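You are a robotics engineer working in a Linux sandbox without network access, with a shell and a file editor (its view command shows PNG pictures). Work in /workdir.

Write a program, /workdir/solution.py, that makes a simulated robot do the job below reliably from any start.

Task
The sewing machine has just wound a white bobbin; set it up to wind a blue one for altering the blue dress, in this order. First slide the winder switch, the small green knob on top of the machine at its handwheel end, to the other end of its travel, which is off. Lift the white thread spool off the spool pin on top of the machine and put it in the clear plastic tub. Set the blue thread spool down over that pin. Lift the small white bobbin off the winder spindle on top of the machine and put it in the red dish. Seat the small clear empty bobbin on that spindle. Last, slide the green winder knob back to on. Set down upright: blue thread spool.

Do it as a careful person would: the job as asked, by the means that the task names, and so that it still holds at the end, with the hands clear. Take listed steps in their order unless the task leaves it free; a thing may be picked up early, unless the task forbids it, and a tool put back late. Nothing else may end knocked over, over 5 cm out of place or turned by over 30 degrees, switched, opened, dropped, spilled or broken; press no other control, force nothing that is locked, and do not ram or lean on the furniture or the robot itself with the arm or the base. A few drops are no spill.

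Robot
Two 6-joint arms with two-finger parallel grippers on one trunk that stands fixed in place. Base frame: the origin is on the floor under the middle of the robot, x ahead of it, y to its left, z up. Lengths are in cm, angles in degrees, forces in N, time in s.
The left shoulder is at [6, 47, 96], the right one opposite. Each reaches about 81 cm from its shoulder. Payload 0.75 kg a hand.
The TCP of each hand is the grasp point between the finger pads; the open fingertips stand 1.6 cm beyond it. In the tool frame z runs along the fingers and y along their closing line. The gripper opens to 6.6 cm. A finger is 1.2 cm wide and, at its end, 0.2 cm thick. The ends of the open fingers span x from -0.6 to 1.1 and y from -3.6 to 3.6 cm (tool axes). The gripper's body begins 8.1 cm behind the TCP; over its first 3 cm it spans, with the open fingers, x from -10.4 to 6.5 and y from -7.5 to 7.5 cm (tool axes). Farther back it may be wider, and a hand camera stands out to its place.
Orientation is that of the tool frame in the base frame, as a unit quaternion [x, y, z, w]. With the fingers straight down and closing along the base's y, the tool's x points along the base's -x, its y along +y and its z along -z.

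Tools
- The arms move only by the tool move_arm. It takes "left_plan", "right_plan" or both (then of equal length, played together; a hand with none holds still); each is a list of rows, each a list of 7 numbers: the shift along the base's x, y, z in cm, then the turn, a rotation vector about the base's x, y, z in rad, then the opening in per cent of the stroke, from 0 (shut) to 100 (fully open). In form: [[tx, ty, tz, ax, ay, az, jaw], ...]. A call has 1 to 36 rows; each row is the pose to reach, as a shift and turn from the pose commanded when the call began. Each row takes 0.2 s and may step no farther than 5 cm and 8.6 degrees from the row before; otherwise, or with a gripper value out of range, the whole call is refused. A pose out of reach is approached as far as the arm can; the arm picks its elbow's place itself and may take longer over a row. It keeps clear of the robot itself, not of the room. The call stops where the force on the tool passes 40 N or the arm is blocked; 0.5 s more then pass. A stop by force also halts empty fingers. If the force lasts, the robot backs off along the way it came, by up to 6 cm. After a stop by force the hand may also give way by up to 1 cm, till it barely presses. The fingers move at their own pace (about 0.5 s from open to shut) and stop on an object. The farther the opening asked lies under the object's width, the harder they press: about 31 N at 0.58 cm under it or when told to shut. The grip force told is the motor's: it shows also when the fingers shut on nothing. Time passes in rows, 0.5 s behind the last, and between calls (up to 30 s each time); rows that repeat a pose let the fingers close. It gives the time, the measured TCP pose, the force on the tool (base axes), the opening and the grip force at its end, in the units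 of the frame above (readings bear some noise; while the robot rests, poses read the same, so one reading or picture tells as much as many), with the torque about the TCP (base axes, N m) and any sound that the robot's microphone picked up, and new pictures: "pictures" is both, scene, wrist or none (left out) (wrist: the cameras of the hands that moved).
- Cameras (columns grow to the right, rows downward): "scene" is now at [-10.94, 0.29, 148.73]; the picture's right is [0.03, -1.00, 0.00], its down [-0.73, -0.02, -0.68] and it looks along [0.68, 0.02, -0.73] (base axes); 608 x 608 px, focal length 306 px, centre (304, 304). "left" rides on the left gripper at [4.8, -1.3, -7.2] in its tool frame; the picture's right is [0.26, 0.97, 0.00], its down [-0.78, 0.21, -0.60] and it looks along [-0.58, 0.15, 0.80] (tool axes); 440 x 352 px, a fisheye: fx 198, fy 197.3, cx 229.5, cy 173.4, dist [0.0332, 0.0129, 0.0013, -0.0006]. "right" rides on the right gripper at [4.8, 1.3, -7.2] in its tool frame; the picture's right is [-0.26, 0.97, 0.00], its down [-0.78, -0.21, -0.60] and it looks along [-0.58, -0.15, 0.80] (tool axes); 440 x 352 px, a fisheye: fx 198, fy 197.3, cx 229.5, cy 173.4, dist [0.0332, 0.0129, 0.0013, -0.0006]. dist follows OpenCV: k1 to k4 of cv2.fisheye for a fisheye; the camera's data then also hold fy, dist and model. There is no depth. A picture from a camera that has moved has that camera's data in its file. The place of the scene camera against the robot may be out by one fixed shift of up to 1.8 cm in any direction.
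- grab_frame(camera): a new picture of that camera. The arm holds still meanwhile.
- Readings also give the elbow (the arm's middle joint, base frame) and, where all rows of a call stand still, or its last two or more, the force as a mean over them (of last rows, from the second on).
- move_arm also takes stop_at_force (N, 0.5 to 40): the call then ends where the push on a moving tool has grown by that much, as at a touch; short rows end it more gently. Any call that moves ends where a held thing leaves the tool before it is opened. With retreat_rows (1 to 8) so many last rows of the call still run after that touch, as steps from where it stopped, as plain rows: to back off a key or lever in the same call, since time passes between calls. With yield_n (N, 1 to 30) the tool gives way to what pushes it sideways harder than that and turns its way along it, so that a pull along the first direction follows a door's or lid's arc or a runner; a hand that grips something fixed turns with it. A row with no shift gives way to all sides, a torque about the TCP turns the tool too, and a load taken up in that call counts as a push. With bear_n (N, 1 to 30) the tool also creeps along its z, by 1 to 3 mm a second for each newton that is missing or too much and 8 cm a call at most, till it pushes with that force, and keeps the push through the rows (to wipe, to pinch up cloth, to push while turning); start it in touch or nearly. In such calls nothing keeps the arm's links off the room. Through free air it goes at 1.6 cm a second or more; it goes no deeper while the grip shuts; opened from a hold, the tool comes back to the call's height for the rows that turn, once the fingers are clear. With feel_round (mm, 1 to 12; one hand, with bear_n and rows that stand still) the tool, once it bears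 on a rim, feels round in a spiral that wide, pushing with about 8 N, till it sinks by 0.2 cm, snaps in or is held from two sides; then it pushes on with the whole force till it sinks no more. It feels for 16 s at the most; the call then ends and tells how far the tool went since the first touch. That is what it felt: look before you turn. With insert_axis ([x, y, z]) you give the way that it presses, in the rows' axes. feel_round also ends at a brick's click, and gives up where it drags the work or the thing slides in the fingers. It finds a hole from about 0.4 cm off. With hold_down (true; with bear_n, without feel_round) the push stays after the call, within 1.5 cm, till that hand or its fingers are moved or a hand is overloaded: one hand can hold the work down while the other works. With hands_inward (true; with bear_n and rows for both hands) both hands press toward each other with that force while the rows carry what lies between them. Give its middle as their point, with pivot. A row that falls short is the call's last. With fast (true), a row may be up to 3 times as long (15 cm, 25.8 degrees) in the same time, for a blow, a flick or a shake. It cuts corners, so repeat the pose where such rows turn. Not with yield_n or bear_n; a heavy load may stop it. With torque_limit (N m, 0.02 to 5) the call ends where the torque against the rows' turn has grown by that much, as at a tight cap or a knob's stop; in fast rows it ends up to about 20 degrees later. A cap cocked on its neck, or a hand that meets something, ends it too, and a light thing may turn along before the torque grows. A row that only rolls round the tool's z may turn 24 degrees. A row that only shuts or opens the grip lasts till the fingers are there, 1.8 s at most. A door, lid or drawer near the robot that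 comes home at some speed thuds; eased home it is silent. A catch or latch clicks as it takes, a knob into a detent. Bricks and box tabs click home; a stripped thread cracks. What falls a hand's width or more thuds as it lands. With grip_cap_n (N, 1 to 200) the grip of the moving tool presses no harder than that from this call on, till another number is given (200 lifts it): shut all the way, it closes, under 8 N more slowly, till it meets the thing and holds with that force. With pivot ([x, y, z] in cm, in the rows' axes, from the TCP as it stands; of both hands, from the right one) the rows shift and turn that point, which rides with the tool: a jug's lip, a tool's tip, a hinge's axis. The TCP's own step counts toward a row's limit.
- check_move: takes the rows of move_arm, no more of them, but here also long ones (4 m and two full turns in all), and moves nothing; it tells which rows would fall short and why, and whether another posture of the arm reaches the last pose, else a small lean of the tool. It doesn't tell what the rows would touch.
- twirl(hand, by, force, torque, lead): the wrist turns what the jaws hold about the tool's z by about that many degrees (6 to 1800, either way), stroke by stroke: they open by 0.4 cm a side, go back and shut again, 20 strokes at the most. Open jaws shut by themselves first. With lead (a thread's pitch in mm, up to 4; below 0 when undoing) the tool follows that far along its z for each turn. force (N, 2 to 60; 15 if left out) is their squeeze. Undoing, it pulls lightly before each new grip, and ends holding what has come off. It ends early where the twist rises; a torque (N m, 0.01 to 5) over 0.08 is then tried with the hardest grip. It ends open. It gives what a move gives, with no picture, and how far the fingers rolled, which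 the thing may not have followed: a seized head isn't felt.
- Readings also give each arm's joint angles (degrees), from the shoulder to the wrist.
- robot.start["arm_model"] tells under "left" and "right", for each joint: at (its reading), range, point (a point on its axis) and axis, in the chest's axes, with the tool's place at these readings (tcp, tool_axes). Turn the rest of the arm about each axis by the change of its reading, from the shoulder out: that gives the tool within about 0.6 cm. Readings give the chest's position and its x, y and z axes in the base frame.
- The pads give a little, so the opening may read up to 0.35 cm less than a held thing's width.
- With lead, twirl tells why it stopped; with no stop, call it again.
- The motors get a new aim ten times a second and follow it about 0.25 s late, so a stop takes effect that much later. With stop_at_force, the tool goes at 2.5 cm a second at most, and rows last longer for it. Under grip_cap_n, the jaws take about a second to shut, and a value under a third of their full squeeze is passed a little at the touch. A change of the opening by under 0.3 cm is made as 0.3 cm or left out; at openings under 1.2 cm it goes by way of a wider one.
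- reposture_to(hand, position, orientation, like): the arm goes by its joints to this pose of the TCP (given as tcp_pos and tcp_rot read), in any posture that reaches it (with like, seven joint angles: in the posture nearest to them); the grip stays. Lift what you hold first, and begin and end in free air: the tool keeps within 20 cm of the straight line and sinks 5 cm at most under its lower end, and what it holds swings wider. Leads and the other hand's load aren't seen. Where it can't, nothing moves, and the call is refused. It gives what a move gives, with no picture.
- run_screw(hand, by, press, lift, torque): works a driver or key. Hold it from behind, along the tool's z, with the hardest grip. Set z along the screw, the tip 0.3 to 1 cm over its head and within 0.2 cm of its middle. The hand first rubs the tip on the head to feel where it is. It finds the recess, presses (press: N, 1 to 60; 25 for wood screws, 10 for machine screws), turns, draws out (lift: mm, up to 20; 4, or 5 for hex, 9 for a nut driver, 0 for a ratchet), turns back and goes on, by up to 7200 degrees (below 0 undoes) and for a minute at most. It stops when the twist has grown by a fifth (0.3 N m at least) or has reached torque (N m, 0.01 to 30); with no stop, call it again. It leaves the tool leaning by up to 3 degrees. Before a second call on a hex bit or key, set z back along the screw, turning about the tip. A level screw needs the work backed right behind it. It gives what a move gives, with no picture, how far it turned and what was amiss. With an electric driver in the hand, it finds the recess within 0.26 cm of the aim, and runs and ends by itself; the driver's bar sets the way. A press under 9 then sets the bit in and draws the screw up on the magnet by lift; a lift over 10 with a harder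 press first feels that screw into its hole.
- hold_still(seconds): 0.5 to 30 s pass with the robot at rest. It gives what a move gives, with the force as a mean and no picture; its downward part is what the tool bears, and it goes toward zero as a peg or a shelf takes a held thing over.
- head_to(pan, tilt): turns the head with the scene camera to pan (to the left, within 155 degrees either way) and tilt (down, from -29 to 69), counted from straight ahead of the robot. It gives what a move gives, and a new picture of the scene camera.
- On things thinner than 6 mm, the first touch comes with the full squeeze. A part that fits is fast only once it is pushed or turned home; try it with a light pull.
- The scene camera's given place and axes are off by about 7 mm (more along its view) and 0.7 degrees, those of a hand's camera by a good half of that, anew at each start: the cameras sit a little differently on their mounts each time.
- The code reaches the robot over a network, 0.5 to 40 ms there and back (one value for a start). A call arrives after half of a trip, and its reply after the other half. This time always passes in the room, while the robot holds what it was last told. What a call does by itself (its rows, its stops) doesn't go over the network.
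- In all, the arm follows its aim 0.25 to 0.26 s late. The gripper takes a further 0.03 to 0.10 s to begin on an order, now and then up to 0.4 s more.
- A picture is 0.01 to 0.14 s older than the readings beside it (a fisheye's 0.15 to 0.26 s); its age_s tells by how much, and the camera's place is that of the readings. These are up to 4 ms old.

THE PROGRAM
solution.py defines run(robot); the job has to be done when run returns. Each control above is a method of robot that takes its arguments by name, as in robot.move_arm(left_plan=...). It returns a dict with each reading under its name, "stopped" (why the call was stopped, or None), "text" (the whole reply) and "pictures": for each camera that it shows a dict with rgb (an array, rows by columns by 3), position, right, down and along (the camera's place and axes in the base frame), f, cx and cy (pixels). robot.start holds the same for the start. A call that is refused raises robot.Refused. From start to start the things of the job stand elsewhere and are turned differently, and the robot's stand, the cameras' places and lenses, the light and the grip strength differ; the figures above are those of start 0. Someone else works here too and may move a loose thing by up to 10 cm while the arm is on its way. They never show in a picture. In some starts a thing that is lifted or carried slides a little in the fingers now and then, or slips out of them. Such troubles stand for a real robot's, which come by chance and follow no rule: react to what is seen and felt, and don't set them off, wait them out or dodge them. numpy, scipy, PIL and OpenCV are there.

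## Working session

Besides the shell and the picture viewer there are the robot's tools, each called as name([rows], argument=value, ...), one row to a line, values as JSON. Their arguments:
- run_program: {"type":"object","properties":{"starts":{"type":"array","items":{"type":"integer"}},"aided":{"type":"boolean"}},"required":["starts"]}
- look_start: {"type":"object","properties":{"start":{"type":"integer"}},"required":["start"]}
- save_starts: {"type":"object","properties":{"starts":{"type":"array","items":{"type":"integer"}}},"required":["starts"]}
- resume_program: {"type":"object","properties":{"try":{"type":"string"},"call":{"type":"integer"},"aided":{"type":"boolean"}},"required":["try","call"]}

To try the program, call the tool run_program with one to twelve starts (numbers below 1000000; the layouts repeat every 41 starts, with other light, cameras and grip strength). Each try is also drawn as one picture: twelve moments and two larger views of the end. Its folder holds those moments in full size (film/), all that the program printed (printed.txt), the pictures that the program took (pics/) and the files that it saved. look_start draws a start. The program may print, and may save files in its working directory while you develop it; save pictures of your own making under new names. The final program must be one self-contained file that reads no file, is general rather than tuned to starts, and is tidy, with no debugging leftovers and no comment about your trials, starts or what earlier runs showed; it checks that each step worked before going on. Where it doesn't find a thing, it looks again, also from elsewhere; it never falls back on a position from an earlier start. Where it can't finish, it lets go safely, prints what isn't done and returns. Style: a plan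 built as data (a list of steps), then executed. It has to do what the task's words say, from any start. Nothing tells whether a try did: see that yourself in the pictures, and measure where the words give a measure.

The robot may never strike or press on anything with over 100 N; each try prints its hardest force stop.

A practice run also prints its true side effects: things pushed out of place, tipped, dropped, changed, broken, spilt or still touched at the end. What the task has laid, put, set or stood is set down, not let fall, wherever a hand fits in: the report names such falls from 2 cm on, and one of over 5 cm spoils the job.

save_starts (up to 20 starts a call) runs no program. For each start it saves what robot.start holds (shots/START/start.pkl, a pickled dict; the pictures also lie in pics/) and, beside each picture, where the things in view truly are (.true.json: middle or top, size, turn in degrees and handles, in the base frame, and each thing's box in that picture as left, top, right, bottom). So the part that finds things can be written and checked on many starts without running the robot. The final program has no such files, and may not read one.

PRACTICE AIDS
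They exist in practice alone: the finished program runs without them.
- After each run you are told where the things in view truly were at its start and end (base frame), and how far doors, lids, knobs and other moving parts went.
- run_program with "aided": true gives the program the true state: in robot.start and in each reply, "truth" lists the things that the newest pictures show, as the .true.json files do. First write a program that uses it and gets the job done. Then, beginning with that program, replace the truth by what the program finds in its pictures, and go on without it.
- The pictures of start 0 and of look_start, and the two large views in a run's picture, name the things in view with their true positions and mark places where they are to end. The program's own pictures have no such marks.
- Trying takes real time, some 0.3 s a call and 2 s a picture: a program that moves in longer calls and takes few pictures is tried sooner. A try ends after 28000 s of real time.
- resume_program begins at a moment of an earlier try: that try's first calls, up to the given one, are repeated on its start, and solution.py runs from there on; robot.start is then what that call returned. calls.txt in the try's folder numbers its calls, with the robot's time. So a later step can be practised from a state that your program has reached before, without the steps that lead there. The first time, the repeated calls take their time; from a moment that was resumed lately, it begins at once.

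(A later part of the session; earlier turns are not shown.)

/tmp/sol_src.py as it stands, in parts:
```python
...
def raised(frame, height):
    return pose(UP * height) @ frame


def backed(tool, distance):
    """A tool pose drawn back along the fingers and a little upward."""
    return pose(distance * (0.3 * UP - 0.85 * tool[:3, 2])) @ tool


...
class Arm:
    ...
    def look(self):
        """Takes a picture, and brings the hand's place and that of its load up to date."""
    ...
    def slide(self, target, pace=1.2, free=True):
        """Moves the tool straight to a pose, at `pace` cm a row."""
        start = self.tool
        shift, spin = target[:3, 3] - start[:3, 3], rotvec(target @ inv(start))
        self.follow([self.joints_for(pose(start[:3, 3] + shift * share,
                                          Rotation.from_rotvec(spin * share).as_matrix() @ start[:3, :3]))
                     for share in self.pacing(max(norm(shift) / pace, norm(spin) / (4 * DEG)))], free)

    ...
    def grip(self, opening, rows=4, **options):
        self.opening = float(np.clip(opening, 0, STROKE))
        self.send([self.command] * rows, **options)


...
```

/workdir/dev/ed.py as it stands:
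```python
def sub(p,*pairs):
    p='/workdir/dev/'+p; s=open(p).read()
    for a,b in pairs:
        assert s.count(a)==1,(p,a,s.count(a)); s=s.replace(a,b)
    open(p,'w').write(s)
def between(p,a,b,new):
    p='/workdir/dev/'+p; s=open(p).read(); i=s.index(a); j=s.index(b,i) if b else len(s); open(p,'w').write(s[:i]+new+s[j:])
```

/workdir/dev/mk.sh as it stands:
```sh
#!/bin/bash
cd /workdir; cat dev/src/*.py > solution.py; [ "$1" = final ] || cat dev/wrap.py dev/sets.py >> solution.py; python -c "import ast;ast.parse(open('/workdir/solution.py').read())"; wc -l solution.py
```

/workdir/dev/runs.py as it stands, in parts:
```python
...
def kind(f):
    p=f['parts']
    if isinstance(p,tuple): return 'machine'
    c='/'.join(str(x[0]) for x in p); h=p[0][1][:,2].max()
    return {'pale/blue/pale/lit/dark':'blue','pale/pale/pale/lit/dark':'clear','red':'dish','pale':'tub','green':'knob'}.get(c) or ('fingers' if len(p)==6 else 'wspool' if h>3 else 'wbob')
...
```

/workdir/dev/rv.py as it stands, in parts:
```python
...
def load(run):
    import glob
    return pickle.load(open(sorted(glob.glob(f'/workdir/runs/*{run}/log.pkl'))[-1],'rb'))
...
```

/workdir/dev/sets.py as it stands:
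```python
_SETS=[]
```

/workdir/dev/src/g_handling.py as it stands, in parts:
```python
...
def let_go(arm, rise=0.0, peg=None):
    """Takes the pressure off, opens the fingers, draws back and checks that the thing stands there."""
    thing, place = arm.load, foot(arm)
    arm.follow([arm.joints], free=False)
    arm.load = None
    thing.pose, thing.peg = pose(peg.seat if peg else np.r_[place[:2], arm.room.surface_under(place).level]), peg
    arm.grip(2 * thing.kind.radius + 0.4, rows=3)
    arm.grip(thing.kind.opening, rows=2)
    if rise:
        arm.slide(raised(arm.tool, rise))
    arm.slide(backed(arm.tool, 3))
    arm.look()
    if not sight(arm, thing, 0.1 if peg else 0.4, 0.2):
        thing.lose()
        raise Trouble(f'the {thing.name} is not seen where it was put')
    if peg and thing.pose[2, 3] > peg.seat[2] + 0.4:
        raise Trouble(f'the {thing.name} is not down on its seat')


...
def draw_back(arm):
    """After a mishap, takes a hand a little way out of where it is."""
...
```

```bash
cd /workdir; python - <<'E'
import pickle,numpy as np,glob
np.set_printoptions(suppress=True,precision=1,linewidth=200)
L,F=pickle.load(open('runs/016_start16466/log.pkl','rb'))
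for i in range(26,40):
    n,k,r=L[i]
    if 'right_joint angles' in r: print(i,n,r['right_joint angles'],r['right_contact_force'],r['right_tcp_pos'])
del L,F
for d in sorted(glob.glob('runs/01[456]_*')):
    L,F=pickle.load(open(d+'/log.pkl','rb'))
    best=max(((np.linalg.norm(r[s+'_contact_force']),i,s,r[s+'_joint angles'][3],r[s+'_joint angles'][5]) for i,(n,k,r) in enumerate(L) for s in('left','right') if s+'_contact_force' in r))
    mn=min(r[s+'_joint angles'][3] for n,k,r in L for s in('left','right') if s+'_contact_force' in r)
    print(d[5:],'maxF %.0f call %d %s elbow %.0f wrist %.0f'%best,'min elbow',mn)
E
grep -E "best_grasp" runs/016_start16466/log.txt | head -4
```

```text
26 move_arm [-40.4, 0.4, 0.0, 77.6, -2.2, 72.8, 7.2] [-7.0, 6.5, -9.7] [39.98, -76.9, 114.73]
28 move_arm [10.1, 62.0, 0.0, 27.9, -14.1, 63.4, 31.2] [-25.7, -4.0, -3.2] [73.99, -39.3, 87.58]
30 move_arm [10.2, 65.3, 0.0, 34.3, -15.3, 54.0, 34.4] [-17.7, -2.5, -0.6] [73.99, -39.09, 80.84]
31 move_arm [10.2, 65.9, 0.0, 34.4, -15.9, 52.8, 34.8] [19.2, 4.2, 0.6] [74.19, -39.19, 80.23]
32 move_arm [10.2, 65.7, 0.0, 35.1, -16.4, 51.8, 35.2] [-18.9, -3.4, 1.4] [74.29, -39.16, 80.21]
33 move_arm [10.2, 65.7, 0.0, 34.1, -16.1, 52.6, 35.1] [-30.7, -4.9, 1.0] [74.43, -39.13, 80.76]
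34 move_arm [10.2, 65.7, 0.0, 33.6, -16.3, 52.9, 35.1] [-32.3, -6.4, 2.5] [74.53, -39.16, 81.09]
35 move_arm [10.2, 65.7, 0.0, 33.5, -16.4, 52.8, 35.1] [-27.2, -5.7, 2.1] [74.59, -39.14, 81.14]
36 move_arm [10.4, 63.8, 0.0, 31.9, -15.5, 57.1, 33.7] [-4.4, -1.0, -6.1] [74.31, -39.05, 83.84]
37 move_arm [10.6, 61.6, 0.0, 33.6, -15.6, 56.7, 34.2] [-33.4, -5.6, -0.8] [74.22, -38.79, 85.33]
38 move_arm [11.2, 52.7, 0.0, 40.9, -15.9, 56.7, 34.8] [7.7, 1.8, 2.8] [72.95, -38.44, 90.88]
39 move_arm [-53.6, 20.9, 0.0, 54.7, -12.1, 73.9, -5.1] [-0.9, 2.2, 1.8] [35.58, -93.97, 112.57]
014_start48 maxF 26 call 11 right elbow 59 wrist 85 min elbow 44.4
014_start50 maxF 23 call 87 right elbow 53 wrist 55 min elbow 42.4
014_start52 maxF 25 call 8 right elbow 45 wrist 92 min elbow 38.5
014_start53 maxF 22 call 94 right elbow 63 wrist 66 min elbow 55.5
014_start56 maxF 26 call 32 right elbow 39 wrist 38 min elbow 37.1
014_start57 maxF 17 call 57 right elbow 79 wrist 50 min elbow 55.2
014_start66 maxF 31 call 38 right elbow 50 wrist 79 min elbow 40.8
014_start69 maxF 26 call 11 right elbow 60 wrist 84 min elbow 37.5
014_start70 maxF 25 call 176 right elbow 42 wrist 96 min elbow 41.2
014_start84 maxF 20 call 44 left elbow 59 wrist 58 min elbow 55.1
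015_start1025 maxF 25 call 152 right elbow 57 wrist 73 min elbow 44.9
015_start10267 maxF 27 call 28 left elbow 42 wrist 58 min elbow 42.3
015_start11295 maxF 28 call 159 right elbow 42 wrist 96 min elbow 41.7
015_start12323 maxF 24 call 124 right elbow 56 wrist 75 min elbow 43.2
015_start2051 maxF 24 call 74 right elbow 54 wrist 53 min elbow 40.2
015_start3078 maxF 26 call 167 right elbow 48 wrist 91 min elbow 38.4
015_start4104 maxF 27 call 76 right elbow 56 wrist 50 min elbow 42.3
015_start5130 maxF 23 call 177 right elbow 53 wrist 88 min elbow 42.1
015_start6156 maxF 31 call 104 right elbow 52 wrist 50 min elbow 37.9
015_start7183 maxF 24 call 45 left elbow 52 wrist 52 min elbow 40.5
015_start8210 maxF 29 call 126 right elbow 55 wrist 78 min elbow 37.9
015_start9238 maxF 24 call 182 right elbow 52 wrist 88 min elbow 44.6
016_start16415 maxF 22 call 39 right elbow 67 wrist 67 min elbow 39.2
016_start16466 maxF 34 call 37 right elbow 34 wrist 57 min elbow 27.9
016_start16489 maxF 26 call 82 right elbow 56 wrist 52 min elbow 44.2
016_start16534 maxF 19 call 5 right elbow 48 wrist 92 min elbow 44.9
016_start16578 maxF 23 call 161 right elbow 37 wrist 98 min elbow 37.4
016_start16623 maxF 25 call 74 right elbow 55 wrist 52 min elbow 37.2
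016_start16665 maxF 25 call 58 right elbow 58 wrist 61 min elbow 44.8
016_start16708 maxF 24 call 84 right elbow 56 wrist 52 min elbow 40.0
016_start16750 maxF 22 call 93 right elbow 57 wrist 72 min elbow 53.6
016_start16793 maxF 28 call 197 right elbow 41 wrist 95 min elbow 41.3
016_start16836 maxF 25 call 33 right elbow 58 wrist 46 min elbow 43.3
016_start16878 maxF 27 call 79 right elbow 56 wrist 52 min elbow 38.4
  best_grasp left white spool -inf None
  best_grasp right white spool -0.38 (0, 30)
  best_grasp left blue spool -inf None
  best_grasp right blue spool 0.54 (40, 30)
```

```bash
cd /workdir; python - <<'E'
import sys; sys.path.insert(0,'dev')
from ed import sub
sub('src/g_handling.py',
("""    arm.grip(2 * thing.kind.radius + 0.4, rows=3)
    arm.grip(thing.kind.opening, rows=2)
    if rise:
        arm.slide(raised(arm.tool, rise))
    arm.slide(backed(arm.tool, 3))
    arm.look()
""","""    try:
        arm.grip(2 * thing.kind.radius + 0.4, rows=3)
        arm.grip(thing.kind.opening, rows=2)
        if rise:
            arm.slide(raised(arm.tool, rise))
        arm.slide(backed(arm.tool, 3))
    except Trouble:
        arm.opening = thing.kind.opening
        draw_back(arm)
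    arm.look()
"""))
E
dev/mk.sh
```

```text
1618 solution.py
```

run_program(starts=[16466,20525,24625])

```text
start 16466: the program ran to its end; ended at 374 s after 179 calls; force stops 1, the hardest at 40 N; side effects: none; picture: runs/017_start16466/film.png
truly, at the start (base frame, cm): winder switch middle [31.0, -83.6, 104.9], slid to 1.4 (shut 0.0, open 1.4); thread spool middle [40.3, -77.1, 106.4], turned -135.0 degrees; notions tub middle [74.2, -38.3, 78.5], turned 9.0 degrees; spool pin top [40.3, -77.1, 104.3], turned -135.0 degrees; wound bobbin middle [32.9, -81.7, 105.0], turned -135.0 degrees; pin dish middle [14.0, -86.0, 77.5], turned -179.0 degrees; empty bobbin middle [25.5, -90.0, 76.6], turned -150.0 degrees; bobbin winder top [32.9, -81.7, 104.4], turned -135.0 degrees; stitch pattern dial middle [28.0, -76.4, 98.1], turned to 0.0 degrees (shut 0.0, open 90.0); handwheel middle [27.8, -87.4, 98.8], turned to -0.0 degrees (shut 0.0, open 360.0); stitch length dial middle [28.0, -76.4, 90.5], turned to 0.0 degrees (shut 0.0, open 180.0); reverse lever middle [34.5, -71.4, 96.9], slid to -0.0 (shut 0.0, open 1.2); power switch middle [26.1, -84.2, 86.4], slid to -0.0 (shut 0.0, open 1.4); sewing machine middle [43.7, -71.2, 92.7], turned -135.0 degrees; presser foot lever middle [43.3, -67.6, 93.8], turned to 19.9 degrees (shut 0.0, open 20.0)
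truly, at the end (base frame, cm): winder switch middle [31.0, -83.6, 104.9], slid to 1.4 (shut 0.0, open 1.4); thread spool middle [74.5, -39.3, 78.5], turned -105.0 degrees; notions tub middle [74.2, -38.3, 78.5], turned 9.0 degrees; thread spool middle [40.4, -77.1, 106.4], turned 44.0 degrees; spool pin top [40.3, -77.1, 104.3], turned -135.0 degrees; wound bobbin middle [14.2, -86.5, 78.9], turned 174.0 degrees; pin dish middle [14.0, -86.0, 77.5], turned -179.0 degrees; empty bobbin middle [32.9, -81.7, 105.0], turned 164.0 degrees; bobbin winder top [32.9, -81.7, 104.4], turned -135.0 degrees; stitch pattern dial middle [28.0, -76.4, 98.1], turned to 0.0 degrees (shut 0.0, open 90.0); stitch length dial middle [28.0, -76.4, 90.5], turned to 0.0 degrees (shut 0.0, open 180.0); reverse lever middle [34.5, -71.4, 96.9], slid to -0.0 (shut 0.0, open 1.2); power switch middle [26.1, -84.2, 86.4], slid to -0.0 (shut 0.0, open 1.4); sewing machine middle [43.7, -71.2, 92.7], turned -135.0 degrees; presser foot lever middle [43.3, -67.5, 93.8], turned to 19.6 degrees (shut 0.0, open 20.0)
truly, parts that move: winder switch slides from 0 (shut) to 14 (open) mm: 14 at the start, -0 to 14 on the way, 14 at the end; stitch pattern dial turns from 0 (shut) to 90 (open) degrees: 0 at the start, 0 to 0 on the way, 0 at the end; handwheel turns from 0 (shut) to 360 (open) degrees: -0 at the start, -0 to -0 on the way, -0 at the end; stitch length dial turns from 0 (shut) to 180 (open) degrees: 0 at the start, 0 to 0 on the way, 0 at the end; reverse lever slides from 0 (shut) to 12 (open) mm: -0 at the start, -0 to -0 on the way, -0 at the end; power switch slides from 0 (shut) to 14 (open) mm: -0 at the start, -0 to -0 on the way, -0 at the end; presser foot lever turns from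 0 (shut) to 20 (open) degrees: 19.9 at the start, 19.6 to 19.9 on the way, 19.6 at the end; presser foot slides from 0 (shut) to 10 (open) mm: 8.9 at the start, 8.9 to 8.9 on the way, 8.9 at the end
done: the machine is set up to wind the blue bobbin
calls 179 cpu 77 troubles ['c32 the right arm stopped: stopped in row 32 (right hand): the force on the tool passed its limit at 40 N (the readings are from after the stop); the commanded pose is now the measured one']

start 20525: the program ran to its end; ended at 280 s after 131 calls; force stops 0; side effects: none; picture: runs/017_start20525/film.png
truly, at the start (base frame, cm): winder switch middle [31.0, -83.6, 104.9], slid to 1.4 (shut 0.0, open 1.4); thread spool middle [40.3, -77.1, 106.4], turned -135.0 degrees; notions tub middle [74.2, -38.3, 78.5], turned 9.0 degrees; spool pin top [40.3, -77.1, 104.3], turned -135.0 degrees; wound bobbin middle [32.9, -81.7, 105.0], turned -135.0 degrees; pin dish middle [14.0, -86.0, 77.5], turned -179.0 degrees; empty bobbin middle [25.5, -90.0, 76.6], turned -150.0 degrees; bobbin winder top [32.9, -81.7, 104.4], turned -135.0 degrees; stitch pattern dial middle [28.0, -76.4, 98.1], turned to 0.0 degrees (shut 0.0, open 90.0); handwheel middle [27.8, -87.4, 98.8], turned to -0.0 degrees (shut 0.0, open 360.0); stitch length dial middle [28.0, -76.4, 90.5], turned to 0.0 degrees (shut 0.0, open 180.0); reverse lever middle [34.5, -71.4, 96.9], slid to -0.0 (shut 0.0, open 1.2); power switch middle [26.1, -84.2, 86.4], slid to -0.0 (shut 0.0, open 1.4); sewing machine middle [43.7, -71.2, 92.7], turned -135.0 degrees; presser foot lever middle [43.3, -67.6, 93.8], turned to 19.9 degrees (shut 0.0, open 20.0)
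truly, at the end (base frame, cm): winder switch middle [31.0, -83.6, 104.9], slid to 1.4 (shut 0.0, open 1.4); thread spool middle [74.4, -38.2, 78.5], turned -75.0 degrees; notions tub middle [74.3, -38.2, 78.5], turned 9.0 degrees; thread spool middle [40.4, -77.1, 106.4], turned 34.0 degrees; spool pin top [40.3, -77.1, 104.3], turned -135.0 degrees; wound bobbin middle [14.2, -86.2, 79.0], turned -167.0 degrees; pin dish middle [14.0, -86.0, 77.5], turned -179.0 degrees; empty bobbin middle [32.9, -81.7, 105.0], turned 166.0 degrees; bobbin winder top [32.9, -81.7, 104.4], turned -135.0 degrees; stitch pattern dial middle [28.0, -76.4, 98.1], turned to 0.0 degrees (shut 0.0, open 90.0); stitch length dial middle [28.0, -76.4, 90.5], turned to 0.0 degrees (shut 0.0, open 180.0); reverse lever middle [34.5, -71.4, 96.9], slid to -0.0 (shut 0.0, open 1.2); power switch middle [26.1, -84.2, 86.4], slid to -0.0 (shut 0.0, open 1.4); sewing machine middle [43.7, -71.2, 92.7], turned -135.0 degrees; presser foot lever middle [43.2, -67.6, 93.8], turned to 19.6 degrees (shut 0.0, open 20.0)
truly, parts that move: winder switch slides from 0 (shut) to 14 (open) mm: 14 at the start, -0 to 14 on the way, 14 at the end; stitch pattern dial turns from 0 (shut) to 90 (open) degrees: 0 at the start, 0 to 0 on the way, 0 at the end; handwheel turns from 0 (shut) to 360 (open) degrees: -0 at the start, -0 to -0 on the way, 0 at the end; stitch length dial turns from 0 (shut) to 180 (open) degrees: 0 at the start, 0 to 0 on the way, 0 at the end; reverse lever slides from 0 (shut) to 12 (open) mm: -0 at the start, -0 to -0 on the way, -0 at the end; power switch slides from 0 (shut) to 14 (open) mm: -0 at the start, -0 to -0 on the way, -0 at the end; presser foot lever turns from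 0 (shut) to 20 (open) degrees: 19.9 at the start, 19.6 to 19.9 on the way, 19.6 at the end; presser foot slides from 0 (shut) to 10 (open) mm: 8.9 at the start, 8.9 to 8.9 on the way, 8.9 at the end
done: the machine is set up to wind the blue bobbin
calls 131 cpu 52 troubles []

start 24625: the program ran to its end; ended at 288 s after 134 calls; force stops 0; side effects: none; picture: runs/017_start24625/film.png
truly, at the start (base frame, cm): winder switch middle [31.0, -83.6, 104.9], slid to 1.4 (shut 0.0, open 1.4); thread spool middle [40.3, -77.1, 106.4], turned -135.0 degrees; notions tub middle [74.2, -38.3, 78.5], turned 9.0 degrees; thread spool middle [28.8, -95.4, 78.1], turned 84.0 degrees; spool pin top [40.3, -77.1, 104.3], turned -135.0 degrees; wound bobbin middle [32.9, -81.7, 105.0], turned -135.0 degrees; pin dish middle [14.0, -86.0, 77.5], turned -179.0 degrees; empty bobbin middle [25.5, -90.0, 76.6], turned -150.0 degrees; bobbin winder top [32.9, -81.7, 104.4], turned -135.0 degrees; stitch pattern dial middle [28.0, -76.4, 98.1], turned to 0.0 degrees (shut 0.0, open 90.0); handwheel middle [27.8, -87.4, 98.8], turned to -0.0 degrees (shut 0.0, open 360.0); stitch length dial middle [28.0, -76.4, 90.5], turned to 0.0 degrees (shut 0.0, open 180.0); reverse lever middle [34.5, -71.4, 96.9], slid to -0.0 (shut 0.0, open 1.2); power switch middle [26.1, -84.2, 86.4], slid to -0.0 (shut 0.0, open 1.4); sewing machine middle [43.7, -71.2, 92.7], turned -135.0 degrees; presser foot lever middle [43.3, -67.6, 93.8], turned to 19.9 degrees (shut 0.0, open 20.0)
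truly, at the end (base frame, cm): winder switch middle [31.0, -83.6, 104.9], slid to 1.4 (shut 0.0, open 1.4); thread spool middle [74.4, -38.3, 78.5], turned -85.0 degrees; notions tub middle [74.2, -38.2, 78.5], turned 9.0 degrees; thread spool middle [40.4, -77.2, 106.4], turned 44.0 degrees; spool pin top [40.3, -77.1, 104.3], turned -135.0 degrees; wound bobbin middle [14.0, -86.3, 79.0], turned 176.0 degrees; pin dish middle [14.0, -86.0, 77.5], turned -179.0 degrees; empty bobbin middle [32.9, -81.7, 105.0], turned 165.0 degrees; bobbin winder top [32.9, -81.7, 104.4], turned -135.0 degrees; stitch pattern dial middle [28.0, -76.4, 98.1], turned to 0.0 degrees (shut 0.0, open 90.0); stitch length dial middle [28.0, -76.4, 90.5], turned to 0.0 degrees (shut 0.0, open 180.0); reverse lever middle [34.5, -71.4, 96.9], slid to -0.0 (shut 0.0, open 1.2); power switch middle [26.1, -84.2, 86.4], slid to -0.0 (shut 0.0, open 1.4); sewing machine middle [43.7, -71.2, 92.7], turned -135.0 degrees; presser foot lever middle [43.3, -67.5, 93.8], turned to 19.6 degrees (shut 0.0, open 20.0)
truly, parts that move: winder switch slides from 0 (shut) to 14 (open) mm: 14 at the start, -0 to 14 on the way, 14 at the end; stitch pattern dial turns from 0 (shut) to 90 (open) degrees: 0 at the start, 0 to 0 on the way, 0 at the end; handwheel turns from 0 (shut) to 360 (open) degrees: -0 at the start, -0 to -0 on the way, 0 at the end; stitch length dial turns from 0 (shut) to 180 (open) degrees: 0 at the start, 0 to 0 on the way, 0 at the end; reverse lever slides from 0 (shut) to 12 (open) mm: -0 at the start, -0 to -0 on the way, -0 at the end; power switch slides from 0 (shut) to 14 (open) mm: -0 at the start, -0 to -0 on the way, -0 at the end; presser foot lever turns from 0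 (shut) to 20 (open) degrees: 19.9 at the start, 19.6 to 19.9 on the way, 19.6 at the end; winder spindle turns from 0 (shut) to 360 (open) degrees: -0 at the start, -7.6 to -0 on the way, -7.5 at the end
done: the machine is set up to wind the blue bobbin
calls 134 cpu 56 troubles []
```

```bash
cd /workdir; awk '/best_grasp/{on=1} /== search.*blue|== take.*blue/{if(on)exit} on' runs/017_start16466/log.txt | grep -vE "^(left|right)|fit#" | sed 's/off \[[^]]*\] left \[[^]]*\] \[[^]]*\]//; s/dq \[[^]]*\]//; s/array//g; s/  */ /g' | cut -c1-170 | head -70; for s in 20525 24625; do grep -E "best_grasp right white|way " runs/017_start$s/log.txt | head -2; done;  grep -E "best_grasp right white|way " runs/014_start66/log.txt | head -2
```

```text
 best_grasp left white spool -inf None
 best_grasp right white spool -0.4 (0, 30)
== take call18 ['right', 'white spool', '', '']
 route 2
 r call19 t63 n25 at [-0.37 8.69 37.1 ] err [-0.01 0.19 -0.29] w 4.4 F [-0.1, -0.3, -2.8]
 look True tool [-0.39 8.8 37.13] 
 sight white spool True [ 2. 8.5 28.32]
 r call21 t65 n4 at [ 0.96 8.46 34.27] err [ 0.04 -0.04 -0.03] w 4.4 F [6.2, -6.1, 4.5]
 look True tool [ 0.83 8.48 34.19] 
 sight white spool True [ 1.93 8.51 28.34]
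 r call23 t67 n3 at [ 1.66 8.33 32.22] err [-0.04 -0.19 -0.02] w 4.4 F [2.9, -3.8, 1.5]
 r call24 t69 n2 at [ 1.69 8.51 32.14] err [-0.01 -0. -0.1 ] w 4.4 F [-0.9, 0.7, -3.5]
 look True tool [ 1.8 8.49 32.22] 
 sight white spool True [ 1.88 8.53 28.35]
 r call26 t71 n2 at [ 1.52 8.49 32.41] err [-0.12 -0.03 0.16] w 4.4 F [-5.3, 2.6, -6.0]
 r call27 t72 n2 at [ 1.64 8.64 32.42] err [-0. 0.11 0.17] w 4.4 F [0.7, -1.6, -1.1]
 grip call28 3.36 -> 3.4 0.1
 grip call29 0 -> 2.78 32.0
 r call30 t80 n16 C at [ 1.48 8.75 38.91] err [-0.12 0.15 0.09] w 2.78 F [2.4, -1.2, 1.1]
 look True tool [ 1.49 8.76 38.94] load white spool grip [0.27 0.02 0.98] tilt 30.9 foot [ 1.71 8.77 34.96] axis [0.74 0.15]
== stand_in call31 ['right', '', 'tub']
 way (([-0.94, 59.27, 0.4 ]), 30, 0)
 route 2
 !! stopped stopped in row 32 (right hand): the force on the tool passed its limit at 40 N (the readings are from after the stop); the commanded pose is now the measured 
 xx stand_in the right arm stopped: stopped in row 32 (right hand): the force on the tool passed its limit at 40 N (the readings are from after the stop); the commanded p
 XX c32 the right arm stopped: stopped in row 32 (right hand): the force on the tool passed its limit at 40 N (the readings are from after the stop); the commanded pose i
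 choose [-1.37 58.92 12.8 ]
 r call33 t92 n4 at [-1.34 59.2 14.75] err [0.04 0.28 1.95] w 2.78 F [5.4, 0.5, 0.5]
== stand_in call33 ['right', '', 'tub']
 way (([-0.94, 59.27, 0.4 ]), 30, 0)
 r call34 t111 n3 at [-1.23 59.23 11.13] err [-0.07 0.11 -0.24] w 2.78 F [-3.8, -0.5, -2.9]
 look False tool [-1.2 59.22 11.11] load white spool grip [0.25 0.02 1.01] tilt 30.9 foot [-0.95 59.38 7.11] axis [0.1 0.17]
 sight tub True [-1.58 59.95 0.05]
 r call36 t114 n8 at [-1.24 59.23 4.8 ] err [-0.06 -0.08 -0.44] w 2.78 F [-15.5, -2.7, -2.4]
 r call37 t116 n2 at [-1.12 59.5 5.21] err [ 0.06 0.18 -0.03] w 2.78 F [23.7, 5.0, -0.2]
 r call38 t118 n5 C at [-1.1 59.37 4.52] err [0.08 0.05 0.37] w 2.78 F [-24.9, -5.0, -1.5]
== let_go call38 ['right', '']
 r call39 t119 n1 C at [-1.12 59.33 4.6 ] err [-0.01 -0.04 0.08] w 2.78 F [3.9, 0.9, -2.4]
 grip call40 3.26 -> 3.28 0.0
 grip call41 4.4 -> 4.38 0.0
 r call42 t124 n5 at [-1.11 59.38 8.34] err [-0.02 0.08 -0.2 ] w 4.38 F [30.0, 5.2, -0.1]
 r call43 t126 n5 at [-2.22 58.79 11.21] err [ 0.03 0.07 -0.22] w 4.38 F [31.2, 4.9, 0.0]
 look False tool [-2.22 58.79 11.21] 
 sight white spool True [-0.59 59.51 0.36]
 sight tub True [-1.55 59.97 -0.02]
  best_grasp right white spool -0.08 (0, 35)
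  way (array([-1.6 , 59.75,  0.4 ]), 60, 0)
  best_grasp right white spool -0.21 (0, 30)
  way (array([-1.31, 59.6 ,  0.4 ]), 50, 0)
  best_grasp right white spool -0.35 (0, 30)
  way (array([-3.07, 57.17,  0.4 ]), 50, 7)
```

```bash
cd /workdir; dev/mk.sh final; grep -nE "open\(|pickle|_SETS|harness|truth|aided|start [0-9]|print\(" solution.py; awk 'length>120' solution.py | wc -l; tail -c 200 solution.py | cat -A | tail -3; cp solution.py dev/final_candidate.py; md5sum solution.py
```

```text
1504 solution.py
1499:            print(f'not done: {what} ({trouble})')
1502:                print(f'not done: {later}')
1504:    print('done: the machine is set up to wind the blue bobbin')
0
                print(f'not done: {later}')$
            return$
    print('done: the machine is set up to wind the blue bobbin')$
9c2e2f3c76036c7dc508a6fbd12a9da1  solution.py
```

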